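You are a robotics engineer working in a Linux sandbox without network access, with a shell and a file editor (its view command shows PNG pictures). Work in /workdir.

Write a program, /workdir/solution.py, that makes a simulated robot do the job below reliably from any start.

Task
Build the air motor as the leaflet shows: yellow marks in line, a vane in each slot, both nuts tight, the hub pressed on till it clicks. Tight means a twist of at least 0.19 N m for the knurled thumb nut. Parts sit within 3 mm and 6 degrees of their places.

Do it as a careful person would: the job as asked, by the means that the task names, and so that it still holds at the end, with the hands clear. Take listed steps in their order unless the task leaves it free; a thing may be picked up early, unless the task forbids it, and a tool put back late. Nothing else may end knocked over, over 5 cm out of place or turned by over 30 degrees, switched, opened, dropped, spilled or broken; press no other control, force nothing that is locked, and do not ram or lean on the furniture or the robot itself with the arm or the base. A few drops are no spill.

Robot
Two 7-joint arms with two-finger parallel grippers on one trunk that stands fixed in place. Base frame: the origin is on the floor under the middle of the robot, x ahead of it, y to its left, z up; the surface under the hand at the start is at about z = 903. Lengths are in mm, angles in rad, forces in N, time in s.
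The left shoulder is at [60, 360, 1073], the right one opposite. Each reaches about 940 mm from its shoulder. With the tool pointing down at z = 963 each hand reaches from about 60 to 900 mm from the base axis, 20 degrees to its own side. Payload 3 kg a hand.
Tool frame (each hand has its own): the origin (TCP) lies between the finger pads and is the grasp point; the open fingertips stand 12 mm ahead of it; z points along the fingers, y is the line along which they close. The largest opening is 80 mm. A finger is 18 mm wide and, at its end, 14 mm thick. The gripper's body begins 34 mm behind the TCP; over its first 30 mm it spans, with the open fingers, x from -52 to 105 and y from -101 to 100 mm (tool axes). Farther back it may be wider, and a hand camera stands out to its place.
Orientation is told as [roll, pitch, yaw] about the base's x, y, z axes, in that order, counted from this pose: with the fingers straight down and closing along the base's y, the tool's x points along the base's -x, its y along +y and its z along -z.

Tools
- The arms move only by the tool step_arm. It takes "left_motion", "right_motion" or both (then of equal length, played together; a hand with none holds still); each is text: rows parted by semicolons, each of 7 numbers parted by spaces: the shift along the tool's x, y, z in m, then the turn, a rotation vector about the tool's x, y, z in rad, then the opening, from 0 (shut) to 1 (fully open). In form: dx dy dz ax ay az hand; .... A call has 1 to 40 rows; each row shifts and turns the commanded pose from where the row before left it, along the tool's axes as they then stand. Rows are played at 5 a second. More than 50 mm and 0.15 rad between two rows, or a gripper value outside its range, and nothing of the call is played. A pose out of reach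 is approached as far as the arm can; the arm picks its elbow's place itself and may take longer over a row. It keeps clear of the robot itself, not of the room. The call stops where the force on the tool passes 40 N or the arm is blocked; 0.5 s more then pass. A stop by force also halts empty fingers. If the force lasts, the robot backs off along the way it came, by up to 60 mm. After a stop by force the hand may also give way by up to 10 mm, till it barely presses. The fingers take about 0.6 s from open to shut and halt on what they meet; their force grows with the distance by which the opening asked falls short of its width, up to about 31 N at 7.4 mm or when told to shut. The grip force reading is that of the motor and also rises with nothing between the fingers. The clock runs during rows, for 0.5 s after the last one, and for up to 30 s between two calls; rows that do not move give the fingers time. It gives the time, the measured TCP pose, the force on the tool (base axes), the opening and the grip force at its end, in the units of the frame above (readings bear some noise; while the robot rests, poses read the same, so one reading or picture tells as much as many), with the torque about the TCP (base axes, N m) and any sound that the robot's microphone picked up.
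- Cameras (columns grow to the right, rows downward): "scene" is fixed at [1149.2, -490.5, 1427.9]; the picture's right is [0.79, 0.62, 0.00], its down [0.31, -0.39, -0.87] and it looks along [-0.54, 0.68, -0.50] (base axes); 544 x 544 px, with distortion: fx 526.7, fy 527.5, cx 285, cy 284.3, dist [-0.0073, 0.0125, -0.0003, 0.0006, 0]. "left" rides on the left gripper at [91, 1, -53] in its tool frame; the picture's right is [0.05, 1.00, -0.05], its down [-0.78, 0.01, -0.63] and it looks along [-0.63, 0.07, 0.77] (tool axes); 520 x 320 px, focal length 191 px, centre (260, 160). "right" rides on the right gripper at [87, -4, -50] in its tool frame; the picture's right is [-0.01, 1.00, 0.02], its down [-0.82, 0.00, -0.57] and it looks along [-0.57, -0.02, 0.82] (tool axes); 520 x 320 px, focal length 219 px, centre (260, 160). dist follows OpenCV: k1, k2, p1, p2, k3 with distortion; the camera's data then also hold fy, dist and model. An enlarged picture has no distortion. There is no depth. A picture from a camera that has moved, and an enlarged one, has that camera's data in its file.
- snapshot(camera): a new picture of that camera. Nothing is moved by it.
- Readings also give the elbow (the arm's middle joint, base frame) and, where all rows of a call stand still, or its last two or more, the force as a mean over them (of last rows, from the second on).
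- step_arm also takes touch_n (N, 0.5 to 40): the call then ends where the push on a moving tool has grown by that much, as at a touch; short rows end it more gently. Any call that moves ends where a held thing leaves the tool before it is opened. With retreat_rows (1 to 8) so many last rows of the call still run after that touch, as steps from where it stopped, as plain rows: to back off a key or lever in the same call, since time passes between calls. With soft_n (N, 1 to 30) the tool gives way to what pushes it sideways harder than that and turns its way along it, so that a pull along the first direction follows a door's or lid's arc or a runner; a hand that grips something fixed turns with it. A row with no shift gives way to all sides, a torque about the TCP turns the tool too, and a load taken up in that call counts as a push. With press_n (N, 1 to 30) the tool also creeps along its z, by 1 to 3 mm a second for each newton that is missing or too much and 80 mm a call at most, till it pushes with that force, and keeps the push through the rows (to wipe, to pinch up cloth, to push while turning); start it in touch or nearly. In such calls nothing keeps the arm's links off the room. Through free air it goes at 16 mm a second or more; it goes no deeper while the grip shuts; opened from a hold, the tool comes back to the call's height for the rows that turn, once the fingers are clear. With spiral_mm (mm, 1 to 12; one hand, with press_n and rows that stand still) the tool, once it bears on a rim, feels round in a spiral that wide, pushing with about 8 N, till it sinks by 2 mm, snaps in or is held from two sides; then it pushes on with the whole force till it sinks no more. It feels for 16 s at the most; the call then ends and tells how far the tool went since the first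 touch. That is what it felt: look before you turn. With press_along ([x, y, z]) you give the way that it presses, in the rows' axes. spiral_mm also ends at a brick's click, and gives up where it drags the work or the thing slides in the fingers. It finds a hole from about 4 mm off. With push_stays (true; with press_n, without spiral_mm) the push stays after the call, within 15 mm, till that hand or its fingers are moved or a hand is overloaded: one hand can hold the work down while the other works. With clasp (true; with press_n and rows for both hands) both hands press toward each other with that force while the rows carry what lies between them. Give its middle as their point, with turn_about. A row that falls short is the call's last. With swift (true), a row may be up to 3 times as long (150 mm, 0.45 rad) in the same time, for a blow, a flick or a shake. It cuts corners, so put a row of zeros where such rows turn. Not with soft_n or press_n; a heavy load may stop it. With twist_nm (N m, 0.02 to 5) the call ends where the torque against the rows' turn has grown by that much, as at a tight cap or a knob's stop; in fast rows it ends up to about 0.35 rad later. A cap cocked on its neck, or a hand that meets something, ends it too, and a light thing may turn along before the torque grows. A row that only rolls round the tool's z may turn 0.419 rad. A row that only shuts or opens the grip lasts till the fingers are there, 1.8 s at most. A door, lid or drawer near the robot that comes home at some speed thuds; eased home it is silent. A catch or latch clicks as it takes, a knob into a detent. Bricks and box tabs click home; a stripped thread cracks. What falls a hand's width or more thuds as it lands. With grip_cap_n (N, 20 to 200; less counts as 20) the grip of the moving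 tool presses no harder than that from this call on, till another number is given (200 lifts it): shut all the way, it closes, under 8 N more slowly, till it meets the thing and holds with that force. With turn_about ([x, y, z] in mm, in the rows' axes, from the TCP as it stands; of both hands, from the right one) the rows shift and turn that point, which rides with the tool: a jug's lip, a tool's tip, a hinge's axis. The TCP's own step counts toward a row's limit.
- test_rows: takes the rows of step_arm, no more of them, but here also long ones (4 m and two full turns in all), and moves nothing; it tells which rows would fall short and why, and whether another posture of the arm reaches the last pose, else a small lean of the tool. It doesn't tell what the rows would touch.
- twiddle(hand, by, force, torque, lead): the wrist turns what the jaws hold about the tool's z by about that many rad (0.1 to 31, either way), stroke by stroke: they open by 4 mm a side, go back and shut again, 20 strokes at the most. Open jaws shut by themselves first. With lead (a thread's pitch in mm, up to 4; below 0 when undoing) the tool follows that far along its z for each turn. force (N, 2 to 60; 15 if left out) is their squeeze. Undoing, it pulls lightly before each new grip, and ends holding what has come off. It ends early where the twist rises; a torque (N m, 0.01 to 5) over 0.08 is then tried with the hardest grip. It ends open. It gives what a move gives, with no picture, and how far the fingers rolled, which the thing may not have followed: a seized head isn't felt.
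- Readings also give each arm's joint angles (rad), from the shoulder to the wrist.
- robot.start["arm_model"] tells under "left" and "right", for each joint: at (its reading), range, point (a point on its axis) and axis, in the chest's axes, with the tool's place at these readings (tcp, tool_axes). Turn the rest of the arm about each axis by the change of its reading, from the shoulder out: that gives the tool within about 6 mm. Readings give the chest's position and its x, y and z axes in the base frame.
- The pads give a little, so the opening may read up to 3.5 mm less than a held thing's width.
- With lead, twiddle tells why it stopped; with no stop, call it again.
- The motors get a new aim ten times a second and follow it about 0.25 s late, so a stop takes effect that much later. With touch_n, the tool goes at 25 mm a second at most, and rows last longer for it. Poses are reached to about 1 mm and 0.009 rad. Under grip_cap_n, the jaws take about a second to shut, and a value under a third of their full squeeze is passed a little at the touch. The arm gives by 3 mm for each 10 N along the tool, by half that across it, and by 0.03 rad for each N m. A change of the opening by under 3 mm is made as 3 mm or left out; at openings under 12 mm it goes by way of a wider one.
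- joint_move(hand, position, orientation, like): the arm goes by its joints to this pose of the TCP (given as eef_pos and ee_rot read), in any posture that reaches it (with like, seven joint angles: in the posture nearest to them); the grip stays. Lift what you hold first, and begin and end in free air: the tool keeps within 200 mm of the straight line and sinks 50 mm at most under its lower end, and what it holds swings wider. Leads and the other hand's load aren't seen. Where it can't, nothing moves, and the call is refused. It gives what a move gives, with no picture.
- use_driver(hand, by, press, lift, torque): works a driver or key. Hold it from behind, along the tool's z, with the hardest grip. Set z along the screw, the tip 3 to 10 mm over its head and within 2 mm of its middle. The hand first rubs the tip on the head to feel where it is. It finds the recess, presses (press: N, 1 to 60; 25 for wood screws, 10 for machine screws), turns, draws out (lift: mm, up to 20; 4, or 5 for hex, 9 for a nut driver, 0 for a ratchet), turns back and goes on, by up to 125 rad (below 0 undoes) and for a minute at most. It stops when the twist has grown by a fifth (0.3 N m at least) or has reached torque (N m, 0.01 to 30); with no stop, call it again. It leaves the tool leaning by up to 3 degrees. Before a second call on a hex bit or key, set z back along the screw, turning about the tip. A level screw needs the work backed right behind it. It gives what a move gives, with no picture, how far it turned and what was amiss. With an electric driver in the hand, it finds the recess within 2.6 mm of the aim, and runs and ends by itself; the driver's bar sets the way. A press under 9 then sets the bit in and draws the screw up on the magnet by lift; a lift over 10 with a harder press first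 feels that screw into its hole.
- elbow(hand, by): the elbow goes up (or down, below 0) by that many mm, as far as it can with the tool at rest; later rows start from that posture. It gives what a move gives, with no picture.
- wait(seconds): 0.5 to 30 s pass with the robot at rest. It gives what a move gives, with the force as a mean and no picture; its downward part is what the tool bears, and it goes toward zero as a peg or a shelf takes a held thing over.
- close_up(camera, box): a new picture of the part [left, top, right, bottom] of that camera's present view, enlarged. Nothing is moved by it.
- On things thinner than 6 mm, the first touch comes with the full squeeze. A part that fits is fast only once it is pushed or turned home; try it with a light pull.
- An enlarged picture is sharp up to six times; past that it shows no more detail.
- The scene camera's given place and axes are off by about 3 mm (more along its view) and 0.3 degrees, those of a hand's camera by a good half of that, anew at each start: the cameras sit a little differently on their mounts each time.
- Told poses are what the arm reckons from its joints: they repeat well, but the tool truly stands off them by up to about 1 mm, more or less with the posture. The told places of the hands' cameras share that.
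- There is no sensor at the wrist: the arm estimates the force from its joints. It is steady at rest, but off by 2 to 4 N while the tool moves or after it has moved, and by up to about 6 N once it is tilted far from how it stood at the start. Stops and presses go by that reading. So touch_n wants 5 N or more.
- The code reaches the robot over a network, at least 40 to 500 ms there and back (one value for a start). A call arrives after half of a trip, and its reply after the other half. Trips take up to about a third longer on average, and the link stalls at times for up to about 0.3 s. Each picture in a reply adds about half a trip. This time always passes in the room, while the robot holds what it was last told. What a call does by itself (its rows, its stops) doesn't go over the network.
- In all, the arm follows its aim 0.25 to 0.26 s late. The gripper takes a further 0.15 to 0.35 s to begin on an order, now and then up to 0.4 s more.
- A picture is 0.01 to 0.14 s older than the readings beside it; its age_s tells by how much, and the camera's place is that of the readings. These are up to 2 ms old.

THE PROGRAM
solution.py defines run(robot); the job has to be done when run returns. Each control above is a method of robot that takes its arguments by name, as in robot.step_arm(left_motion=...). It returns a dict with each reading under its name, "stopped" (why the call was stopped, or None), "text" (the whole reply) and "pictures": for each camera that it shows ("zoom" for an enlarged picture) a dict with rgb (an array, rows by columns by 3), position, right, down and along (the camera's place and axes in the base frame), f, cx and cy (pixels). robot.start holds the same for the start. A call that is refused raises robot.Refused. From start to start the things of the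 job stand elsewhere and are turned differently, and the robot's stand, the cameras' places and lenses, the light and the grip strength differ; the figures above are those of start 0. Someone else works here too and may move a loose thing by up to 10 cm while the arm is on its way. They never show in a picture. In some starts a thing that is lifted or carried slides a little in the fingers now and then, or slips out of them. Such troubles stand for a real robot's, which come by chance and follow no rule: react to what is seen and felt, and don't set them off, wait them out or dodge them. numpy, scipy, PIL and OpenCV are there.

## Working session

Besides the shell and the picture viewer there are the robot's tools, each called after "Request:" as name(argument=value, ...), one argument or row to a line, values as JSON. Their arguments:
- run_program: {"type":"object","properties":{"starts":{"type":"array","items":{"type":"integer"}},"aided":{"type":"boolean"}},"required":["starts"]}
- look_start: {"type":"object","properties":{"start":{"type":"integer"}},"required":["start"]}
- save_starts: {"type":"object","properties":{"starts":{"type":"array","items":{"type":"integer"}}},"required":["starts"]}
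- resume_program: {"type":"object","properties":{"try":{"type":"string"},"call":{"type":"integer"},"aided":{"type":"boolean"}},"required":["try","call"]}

Start 0 reads:
time_s: 0.0
left_eef_pos: [451.7, 254.3, 1178.0]
left_ee_rot: [0.003, -0.002, 0.0]
left_contact_force: [0.0, 0.0, 0.0]
left_ft_torque: [0.0, 0.0, 0.0]
left_gripper_width: 80.0
left_grip_force: 0.2
left_joint angles: [0.094, -0.492, 0.141, 2.285, 0.065, 1.346, 0.202]
left_elbow: [-17.9, 356.0, 1390.0]
right_eef_pos: [572.3, -162.8, 1243.0]
right_ee_rot: [0.0, 0.0, 0.0]
right_contact_force: [0.0, 0.0, 0.0]
right_ft_torque: [0.0, 0.0, 0.0]
right_gripper_width: 80.0
right_grip_force: 0.1
right_joint angles: [0.274, -0.031, 0.091, 1.663, 0.003, 1.51, 0.365]
right_elbow: [128.1, -333.0, 1390.9]
chest position: [-0.1, -0.1, 1072.9]
chest axes: [[1.0, 0.0005, 0.0], [-0.0005, 1.0, 0.0], [0.0, 0.0, 1.0]]
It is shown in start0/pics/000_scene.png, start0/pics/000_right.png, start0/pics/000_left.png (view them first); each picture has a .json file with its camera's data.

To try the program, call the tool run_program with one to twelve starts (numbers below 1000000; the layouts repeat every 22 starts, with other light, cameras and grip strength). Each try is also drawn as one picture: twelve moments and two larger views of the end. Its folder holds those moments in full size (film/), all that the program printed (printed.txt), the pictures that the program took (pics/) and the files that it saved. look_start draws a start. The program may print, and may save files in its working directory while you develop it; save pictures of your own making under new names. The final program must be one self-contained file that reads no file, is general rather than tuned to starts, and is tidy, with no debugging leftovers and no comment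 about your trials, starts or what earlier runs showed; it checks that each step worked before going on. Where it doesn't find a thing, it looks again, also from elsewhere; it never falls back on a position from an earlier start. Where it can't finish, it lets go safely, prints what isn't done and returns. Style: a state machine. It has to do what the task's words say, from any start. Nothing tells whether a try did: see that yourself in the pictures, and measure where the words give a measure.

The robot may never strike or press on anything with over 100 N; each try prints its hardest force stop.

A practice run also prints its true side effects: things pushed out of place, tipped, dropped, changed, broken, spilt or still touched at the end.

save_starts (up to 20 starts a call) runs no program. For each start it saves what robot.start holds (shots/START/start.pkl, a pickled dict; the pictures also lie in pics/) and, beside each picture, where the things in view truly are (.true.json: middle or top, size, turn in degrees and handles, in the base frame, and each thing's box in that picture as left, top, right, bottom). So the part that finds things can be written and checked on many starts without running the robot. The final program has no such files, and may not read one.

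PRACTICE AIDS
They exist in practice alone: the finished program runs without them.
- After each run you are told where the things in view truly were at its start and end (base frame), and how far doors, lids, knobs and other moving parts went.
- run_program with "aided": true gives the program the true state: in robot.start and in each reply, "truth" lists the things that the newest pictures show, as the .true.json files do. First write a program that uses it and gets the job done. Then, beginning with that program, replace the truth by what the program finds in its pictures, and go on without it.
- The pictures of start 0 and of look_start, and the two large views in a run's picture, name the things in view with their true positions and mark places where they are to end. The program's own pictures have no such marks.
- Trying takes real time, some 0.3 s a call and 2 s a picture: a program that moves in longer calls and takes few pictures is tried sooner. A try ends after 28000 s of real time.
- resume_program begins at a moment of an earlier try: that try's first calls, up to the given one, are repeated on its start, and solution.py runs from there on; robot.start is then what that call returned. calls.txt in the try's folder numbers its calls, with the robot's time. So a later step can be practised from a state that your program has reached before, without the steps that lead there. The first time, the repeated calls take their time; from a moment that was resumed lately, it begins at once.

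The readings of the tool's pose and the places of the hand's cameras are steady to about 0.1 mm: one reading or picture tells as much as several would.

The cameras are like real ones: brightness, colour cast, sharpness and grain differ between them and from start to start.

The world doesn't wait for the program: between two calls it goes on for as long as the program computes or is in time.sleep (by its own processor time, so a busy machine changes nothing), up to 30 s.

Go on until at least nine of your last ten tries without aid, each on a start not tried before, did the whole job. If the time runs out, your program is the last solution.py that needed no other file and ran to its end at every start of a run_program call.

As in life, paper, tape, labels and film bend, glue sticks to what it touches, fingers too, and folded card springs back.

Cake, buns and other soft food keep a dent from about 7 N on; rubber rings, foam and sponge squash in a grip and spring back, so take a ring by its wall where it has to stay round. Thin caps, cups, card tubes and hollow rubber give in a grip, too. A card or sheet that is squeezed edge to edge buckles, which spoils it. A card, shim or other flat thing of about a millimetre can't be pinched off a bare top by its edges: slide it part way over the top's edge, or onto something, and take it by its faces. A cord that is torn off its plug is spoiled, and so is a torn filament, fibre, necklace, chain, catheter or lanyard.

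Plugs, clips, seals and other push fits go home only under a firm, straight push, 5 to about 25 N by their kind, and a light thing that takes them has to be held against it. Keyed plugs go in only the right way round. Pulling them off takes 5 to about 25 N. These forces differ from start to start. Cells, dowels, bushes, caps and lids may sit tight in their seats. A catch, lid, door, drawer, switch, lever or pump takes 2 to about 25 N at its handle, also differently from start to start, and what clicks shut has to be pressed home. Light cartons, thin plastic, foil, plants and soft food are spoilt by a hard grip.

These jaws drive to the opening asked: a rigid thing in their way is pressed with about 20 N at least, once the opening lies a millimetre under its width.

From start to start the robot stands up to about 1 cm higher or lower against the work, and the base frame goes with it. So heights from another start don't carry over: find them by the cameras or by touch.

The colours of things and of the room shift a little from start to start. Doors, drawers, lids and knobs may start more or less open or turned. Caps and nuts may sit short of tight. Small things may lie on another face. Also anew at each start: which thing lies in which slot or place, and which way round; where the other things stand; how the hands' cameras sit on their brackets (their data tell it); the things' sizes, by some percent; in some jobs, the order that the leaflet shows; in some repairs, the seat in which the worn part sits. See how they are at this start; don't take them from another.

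```bash
cd /workdir; ls -laR . | head -50; cat start0/pics/*.json; nproc; python3 -c "import cv2, scipy, numpy; print(cv2.__version__, scipy.__version__, numpy.__version__)"
```

```text
.:
total 16
drwxr-xr-x  4 agent agent 4096 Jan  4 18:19 .
drwxr-xr-x 22 root  root  4096 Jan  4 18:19 ..
drwxr-xr-x  2 agent agent 4096 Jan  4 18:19 pics
drwxr-xr-x  3 agent agent 4096 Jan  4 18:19 start0

./pics:
total 8
drwxr-xr-x 2 agent agent 4096 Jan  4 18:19 .
drwxr-xr-x 4 agent agent 4096 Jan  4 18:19 ..

./start0:
total 12
drwxr-xr-x 3 agent agent 4096 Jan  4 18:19 .
drwxr-xr-x 4 agent agent 4096 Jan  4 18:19 ..
drwxr-xr-x 2 agent agent 4096 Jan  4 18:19 pics

./start0/pics:
total 948
drwxr-xr-x 2 agent agent   4096 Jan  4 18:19 .
drwxr-xr-x 3 agent agent   4096 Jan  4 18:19 ..
-rw-r--r-- 1 agent agent    195 Jan  1  1970 000_left.json
-rw-r--r-- 1 agent agent 237326 Jan  1  1970 000_left.png
-rw-r--r-- 1 agent agent    198 Jan  1  1970 000_right.json
-rw-r--r-- 1 agent agent 244392 Jan  1  1970 000_right.png
-rw-r--r-- 1 agent agent    275 Jan  1  1970 000_scene.json
-rw-r--r-- 1 agent agent 466251 Jan  1  1970 000_scene.png
{"position": [359.2, 256.5, 1230.5], "right": [-0.0523, 0.9973, 0.0501], "down": [0.7753, 0.0089, 0.6315], "along": [0.6295, 0.072, -0.7737], "f": 191.2, "cx": 260.0, "cy": 160.0, "age_s": 0.031}{"position": [484.6, -166.6, 1293.9], "right": [0.0092, 0.9998, -0.0174], "down": [0.8199, 0.0023, 0.5726], "along": [0.5725, -0.0196, -0.8197], "f": 219.0, "cx": 260.0, "cy": 160.0, "age_s": 0.023}{"position": [1149.2, -490.5, 1427.9], "right": [0.786, 0.6182, 0.0], "down": [0.3065, -0.3897, -0.8684], "along": [-0.5369, 0.6826, -0.4958], "f": 526.7, "cx": 285.0, "cy": 284.3, "fy": 527.5, "dist": [-0.0073, 0.0125, -0.0003, 0.0006, 0], "model": "radial", "age_s": 0.123}2
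4.12.0 1.16.1 2.3.5
```

View /workdir/start0/pics/000_scene.png

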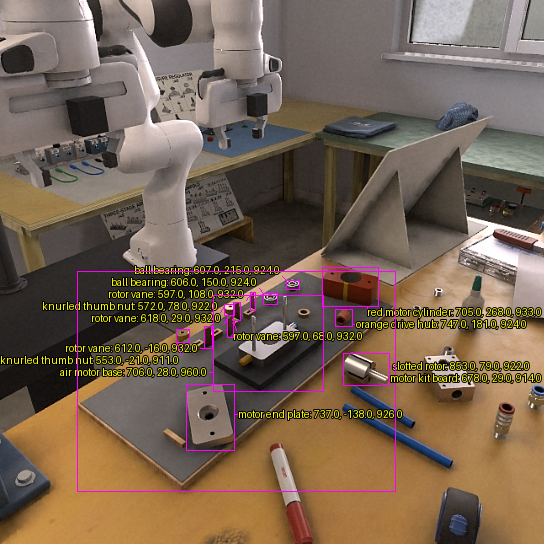

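View /workdir/start0/pics/000_right.png

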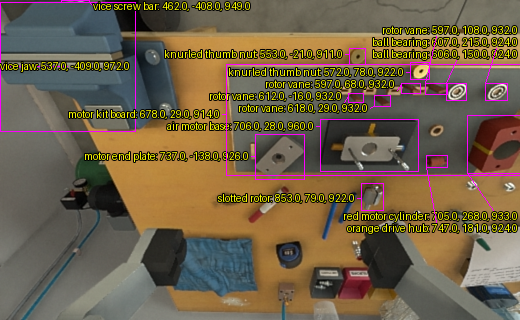

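View /workdir/start0/pics/000_left.png

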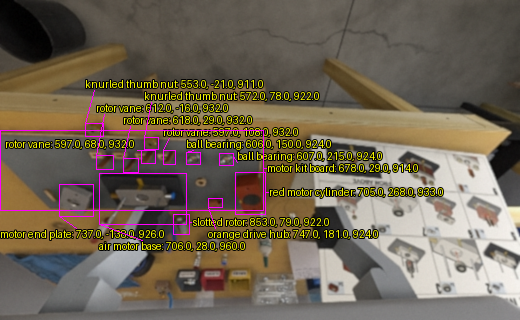

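Request:
save_starts(
  starts=[0,1,2,3,4,5,6,7,8,9,10,11],
)

```text
shots/0: start.pkl, pics/000_scene.true.json, pics/000_right.true.json, pics/000_left.true.json
shots/1: start.pkl, pics/000_scene.true.json, pics/000_right.true.json, pics/000_left.true.json
shots/2: start.pkl, pics/000_scene.true.json, pics/000_right.true.json, pics/000_left.true.json
shots/3: start.pkl, pics/000_scene.true.json, pics/000_right.true.json, pics/000_left.true.json
shots/4: start.pkl, pics/000_scene.true.json, pics/000_right.true.json, pics/000_left.true.json
shots/5: start.pkl, pics/000_scene.true.json, pics/000_right.true.json, pics/000_left.true.json
shots/6: start.pkl, pics/000_scene.true.json, pics/000_right.true.json, pics/000_left.true.json
shots/7: start.pkl, pics/000_scene.true.json, pics/000_right.true.json, pics/000_left.true.json
shots/8: start.pkl, pics/000_scene.true.json, pics/000_right.true.json, pics/000_left.true.json
shots/9: start.pkl, pics/000_scene.true.json, pics/000_right.true.json, pics/000_left.true.json
shots/10: start.pkl, pics/000_scene.true.json, pics/000_right.true.json, pics/000_left.true.json
shots/11: start.pkl, pics/000_scene.true.json, pics/000_right.true.json, pics/000_left.true.json
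```

```bash
cd /workdir; ls -R shots | head -40; cat shots/0/pics/*scene*.true.json; python3 -c "
import pickle
d=pickle.load(open('shots/0/start.pkl','rb'))
for k,v in d.items():
    if k!='pictures': print(k,repr(v))
for k,v in d['pictures'].items(): print(k,{a:(b if a!='rgb' else b.shape) for a,b in v.items()})
"
```

```text
shots:
0
1
10
11
2
3
4
5
6
7
8
9

shots/0:
pics
start.pkl

shots/0/pics:
000_left.json
000_left.png
000_left.true.json
000_right.json
000_right.png
000_right.true.json
000_scene.json
000_scene.png
000_scene.true.json

shots/1:
pics
start.pkl

shots/1/pics:
000_left.json
000_left.png
000_left.true.json
000_right.json
000_right.png
000_right.true.json
{"time_s": 0.0, "things": [{"name": "ball bearing", "centre": [606.0, 150.0, 924.0], "size": [26.0, 26.0, 7.0], "yaw": -91.0, "tilt": 0, "foot_top_z": [921.0, 928.0], "box": [263, 293, 277, 304]}, {"name": "ball bearing", "centre": [607.0, 215.0, 924.0], "size": [26.0, 26.0, 7.0], "yaw": -91.0, "tilt": 0, "foot_top_z": [921.0, 928.0], "box": [286, 280, 299, 289]}, {"name": "slotted rotor", "centre": [853.0, 79.0, 922.0], "size": [37.0, 37.0, 73.0], "yaw": 138.0, "tilt": 90, "foot_top_z": [903.0, 940.0], "box": [343, 353, 389, 385]}, {"name": "red motor cylinder", "centre": [705.0, 268.0, 933.0], "size": [97.0, 52.0, 37.0], "yaw": 13.0, "tilt": 0, "foot_top_z": [914.0, 951.0], "box": [322, 267, 378, 306]}, {"name": "rotor vane", "centre": [597.0, 108.0, 932.0], "size": [12.0, 4.0, 36.0], "yaw": 106.0, "tilt": 0, "foot_top_z": [914.0, 950.0], "box": [250, 292, 255, 310]}, {"name": "rotor vane", "centre": [597.0, 68.0, 932.0], "size": [12.0, 4.0, 36.0], "yaw": 82.0, "tilt": 0, "foot_top_z": [914.0, 950.0], "box": [233, 302, 240, 320]}, {"name": "rotor vane", "centre": [618.0, 29.0, 932.0], "size": [12.0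, 4.0, 36.0], "yaw": 104.0, "tilt": 0, "foot_top_z": [914.0, 950.0], "box": [227, 315, 233, 337]}, {"name": "rotor vane", "centre": [612.0, -16.0, 932.0], "size": [12.0, 4.0, 36.0], "yaw": 84.0, "tilt": 0, "foot_top_z": [914.0, 950.0], "box": [204, 326, 212, 348]}, {"name": "motor end plate", "centre": [737.0, -138.0, 926.0], "size": [97.0, 52.0, 12.0], "yaw": -37.0, "tilt": 7, "foot_top_z": [914.0, 937.0], "box": [186, 384, 234, 450]}, {"name": "knurled thumb nut", "centre": [572.0, 78.0, 922.0], "size": [22.0, 22.0, 15.0], "yaw": 76.0, "tilt": 0, "foot_top_z": [914.0, 929.0], "box": [224, 304, 234, 315]}, {"name": "knurled thumb nut", "centre": [553.0, -21.0, 911.0], "size": [22.0, 22.0, 15.0], "yaw": -24.0, "tilt": 0, "foot_top_z": [903.0, 918.0], "box": [176, 329, 189, 342]}, {"name": "orange drive hub", "centre": [747.0, 181.0, 924.0], "size": [20.0, 20.0, 28.0], "yaw": 39.0, "tilt": 90, "foot_top_z": [914.0, 935.0], "box": [335, 309, 352, 326]}, {"name": "vice jaw", "centre": [537.0, -409.0, 972.0], "moves": "slides", "axis": [-1.0, 0.01, 0.0], "now": 0.0, "shut_open": [0.0, 80.0]}, {"name": "air motor base", "centre": [706.0, 28.0, 960.0], "size": [158.0, 97.0, 92.0], "yaw": -91.0, "tilt": 0, "foot_top_z": [914.0, 1006.0], "box": [213, 295, 323, 391]}, {"name": "vice screw bar", "centre": [462.0, -408.0, 949.0], "handles": [[460.0, -408.0, 949.0]], "moves": "turns", "axis": [-1.0, 0.01, 0.0], "pivot": [478.0, -409.0, 949.0], "now": 0.0, "shut_open": [0.0, 200.0]}, {"name": "motor kit board", "centre": [678.0, 29.0, 914.0], "size": [520.0, 223.0, 21.0], "yaw": -91.0, "tilt": 0, "foot_top_z": [903.0, 924.0], "box": [77, 271, 395, 491]}]}stopped None
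text 'time_s: 0.0\nleft_eef_pos: [451.7, 254.3, 1178.0]\nleft_ee_rot: [0.003, -0.002, 0.0]\nleft_contact_force: [0.0, 0.0, 0.0]\nleft_ft_torque: [0.0, 0.0, 0.0]\nleft_gripper_width: 80.0\nleft_grip_force: 0.2\nleft_joint angles: [0.094, -0.492, 0.141, 2.285, 0.065, 1.346, 0.202]\nleft_elbow: [-17.9, 356.0, 1390.0]\nright_eef_pos: [572.3, -162.8, 1243.0]\nright_ee_rot: [0.0, 0.0, 0.0]\nright_contact_force: [0.0, 0.0, 0.0]\nright_ft_torque: [0.0, 0.0, 0.0]\nright_gripper_width: 80.0\nright_grip_force: 0.1\nright_joint angles: [0.274, -0.031, 0.091, 1.663, 0.003, 1.51, 0.365]\nright_elbow: [128.1, -333.0, 1390.9]\nchest position: [-0.1, -0.1, 1072.9]\nchest axes: [[1.0, 0.0005, 0.0], [-0.0005, 1.0, 0.0], [0.0, 0.0, 1.0]]'
time_s 0.0
left_eef_pos [451.7, 254.3, 1178.0]
left_ee_rot [0.003, -0.002, 0.0]
left_contact_force [0.0, 0.0, 0.0]
left_ft_torque [0.0, 0.0, 0.0]
left_gripper_width 80.0
left_grip_force 0.2
left_joint angles [0.094, -0.492, 0.141, 2.285, 0.065, 1.346, 0.202]
left_elbow [-17.9, 356.0, 1390.0]
right_eef_pos [572.3, -162.8, 1243.0]
right_ee_rot [0.0, 0.0, 0.0]
right_contact_force [0.0, 0.0, 0.0]
right_ft_torque [0.0, 0.0, 0.0]
right_gripper_width 80.0
right_grip_force 0.1
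right_joint angles [0.274, -0.031, 0.091, 1.663, 0.003, 1.51, 0.365]
right_elbow [128.1, -333.0, 1390.9]
chest position [-0.1, -0.1, 1072.9]
chest axes [[1.0, 0.0005, 0.0], [-0.0005, 1.0, 0.0], [0.0, 0.0, 1.0]]
arm_model {'left': {'at': [0.09372, -0.49253, 0.14067, 2.28394, 0.06493, 1.346, 0.20228], 'range': [[-2.86234, 2.86234], [-1.72788, 1.72788], [-2.86234, 2.86234], [0.10472, 3.03687], [-2.86234, 2.86234], [-0.57596, 3.12414], [-3.64774, 2.07694]], 'point': [[60.0, 360.0, 0.0], [60.0, 360.0, 0.0], [-88.8, 374.0, 278.4], [-18.2, 355.7, 317.1], [365.3, 271.2, 311.9], [365.3, 271.2, 311.9], [451.6, 253.7, 205.0]], 'axis': [[0.0, 0.0, -1.0], [0.0936, 0.9956, 0.0], [0.4708, -0.0442, -0.8811], [0.2157, 0.9742, 0.0663], [-0.955, 0.1963, 0.2224], [0.202, 0.9794, 0.003], [-0.0012, -0.0029, 1.0]], 'slides': [False, False, False, False, False, False, False], 'tcp': [451.7, 254.0, 105.0], 'tool_axes': [[-1.0, 0.0012, -0.0012], [0.0012, 1.0, 0.0029], [0.0012, 0.0029, -1.0]]}, 'right': {'at': [0.27419, -0.03107, 0.09076, 1.66295, 0.00279, 1.51023, 0.36442], 'range': [[-2.86234, 2.86234], [-1.72788, 1.72788], [-2.86234, 2.86234], [0.10472, 3.03687], [-2.86234, 2.86234], [-0.57596, 3.12414], [-3.64774, 2.07694]], 'point': [[60.0, -360.0, 0.0], [60.0, -360.0, 0.0], [50.5, -362.7, 315.8], [127.6, -333.2, 318.4], [490.3, -194.5, 377.2], [490.3, -194.5, 377.2], [572.4, -163.2, 270.2]], 'axis': [[0.0, 0.0, 1.0], [-0.2707, 0.9627, 0.0], [-0.0299, -0.0084, 0.9995], [-0.3568, 0.9342, -0.0028], [0.9325, 0.356, -0.0612], [-0.3566, 0.9342, 0.0], [-0.0007, -0.0002, -1.0]], 'slides': [False, False, False, False, False, False, False], 'tcp': [572.4, -163.2, 170.2], 'tool_axes': [[-1.0, -0.0003, 0.0007], [-0.0003, 1.0, -0.0002], [-0.0007, -0.0002, -1.0]]}}
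scene {'position': array([1149.2, -490.5, 1427.9]), 'right': array([0.786 , 0.6182, 0.    ]), 'down': array([ 0.3065, -0.3897, -0.8684]), 'along': array([-0.5369,  0.6826, -0.4958]), 'f': 526.7, 'cx': 285.0, 'cy': 284.3, 'fy': 527.5, 'dist': array([-0.0073,  0.0125, -0.0003,  0.0006,  0.    ]), 'model': 'radial', 'age_s': 0.123, 'rgb': (544, 544, 3)}
right {'position': array([ 484.6, -166.6, 1293.9]), 'right': array([ 0.0092,  0.9998, -0.0174]), 'down': array([0.8199, 0.0023, 0.5726]), 'along': array([ 0.5725, -0.0196, -0.8197]), 'f': 219.0, 'cx': 260.0, 'cy': 160.0, 'age_s': 0.023, 'rgb': (320, 520, 3)}
left {'position': array([ 359.2,  256.5, 1230.5]), 'right': array([-0.0523,  0.9973,  0.0501]), 'down': array([0.7753, 0.0089, 0.6315]), 'along': array([ 0.6295,  0.072 , -0.7737]), 'f': 191.2, 'cx': 260.0, 'cy': 160.0, 'age_s': 0.031, 'rgb': (320, 520, 3)}
```

Request:
save_starts(
  starts=[12,13,14,15,16,17,18,19,20,21],
)

```text
shots/12: start.pkl, pics/000_scene.true.json, pics/000_right.true.json, pics/000_left.true.json
shots/13: start.pkl, pics/000_scene.true.json, pics/000_right.true.json, pics/000_left.true.json
shots/14: start.pkl, pics/000_scene.true.json, pics/000_right.true.json, pics/000_left.true.json
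shots/15: start.pkl, pics/000_scene.true.json, pics/000_right.true.json, pics/000_left.true.json
shots/16: start.pkl, pics/000_scene.true.json, pics/000_right.true.json, pics/000_left.true.json
shots/17: start.pkl, pics/000_scene.true.json, pics/000_right.true.json, pics/000_left.true.json
shots/18: start.pkl, pics/000_scene.true.json, pics/000_right.true.json, pics/000_left.true.json
shots/19: start.pkl, pics/000_scene.true.json, pics/000_right.true.json, pics/000_left.true.json
shots/20: start.pkl, pics/000_scene.true.json, pics/000_right.true.json, pics/000_left.true.json
shots/21: start.pkl, pics/000_scene.true.json, pics/000_right.true.json, pics/000_left.true.json
```

```bash
cd /workdir; mkdir -p tmp; python3 -c "
import pickle,numpy as np,cv2
for g in range(2):
  ims=[pickle.load(open(f'shots/{i}/start.pkl','rb'))['pictures']['scene']['rgb'] for i in range(g*6,g*6+6)]
  cv2.imwrite(f'tmp/m{g}.png',np.vstack([np.hstack(ims[:3]),np.hstack(ims[3:])])[...,::-1])
"
```

```text
(no output)
```

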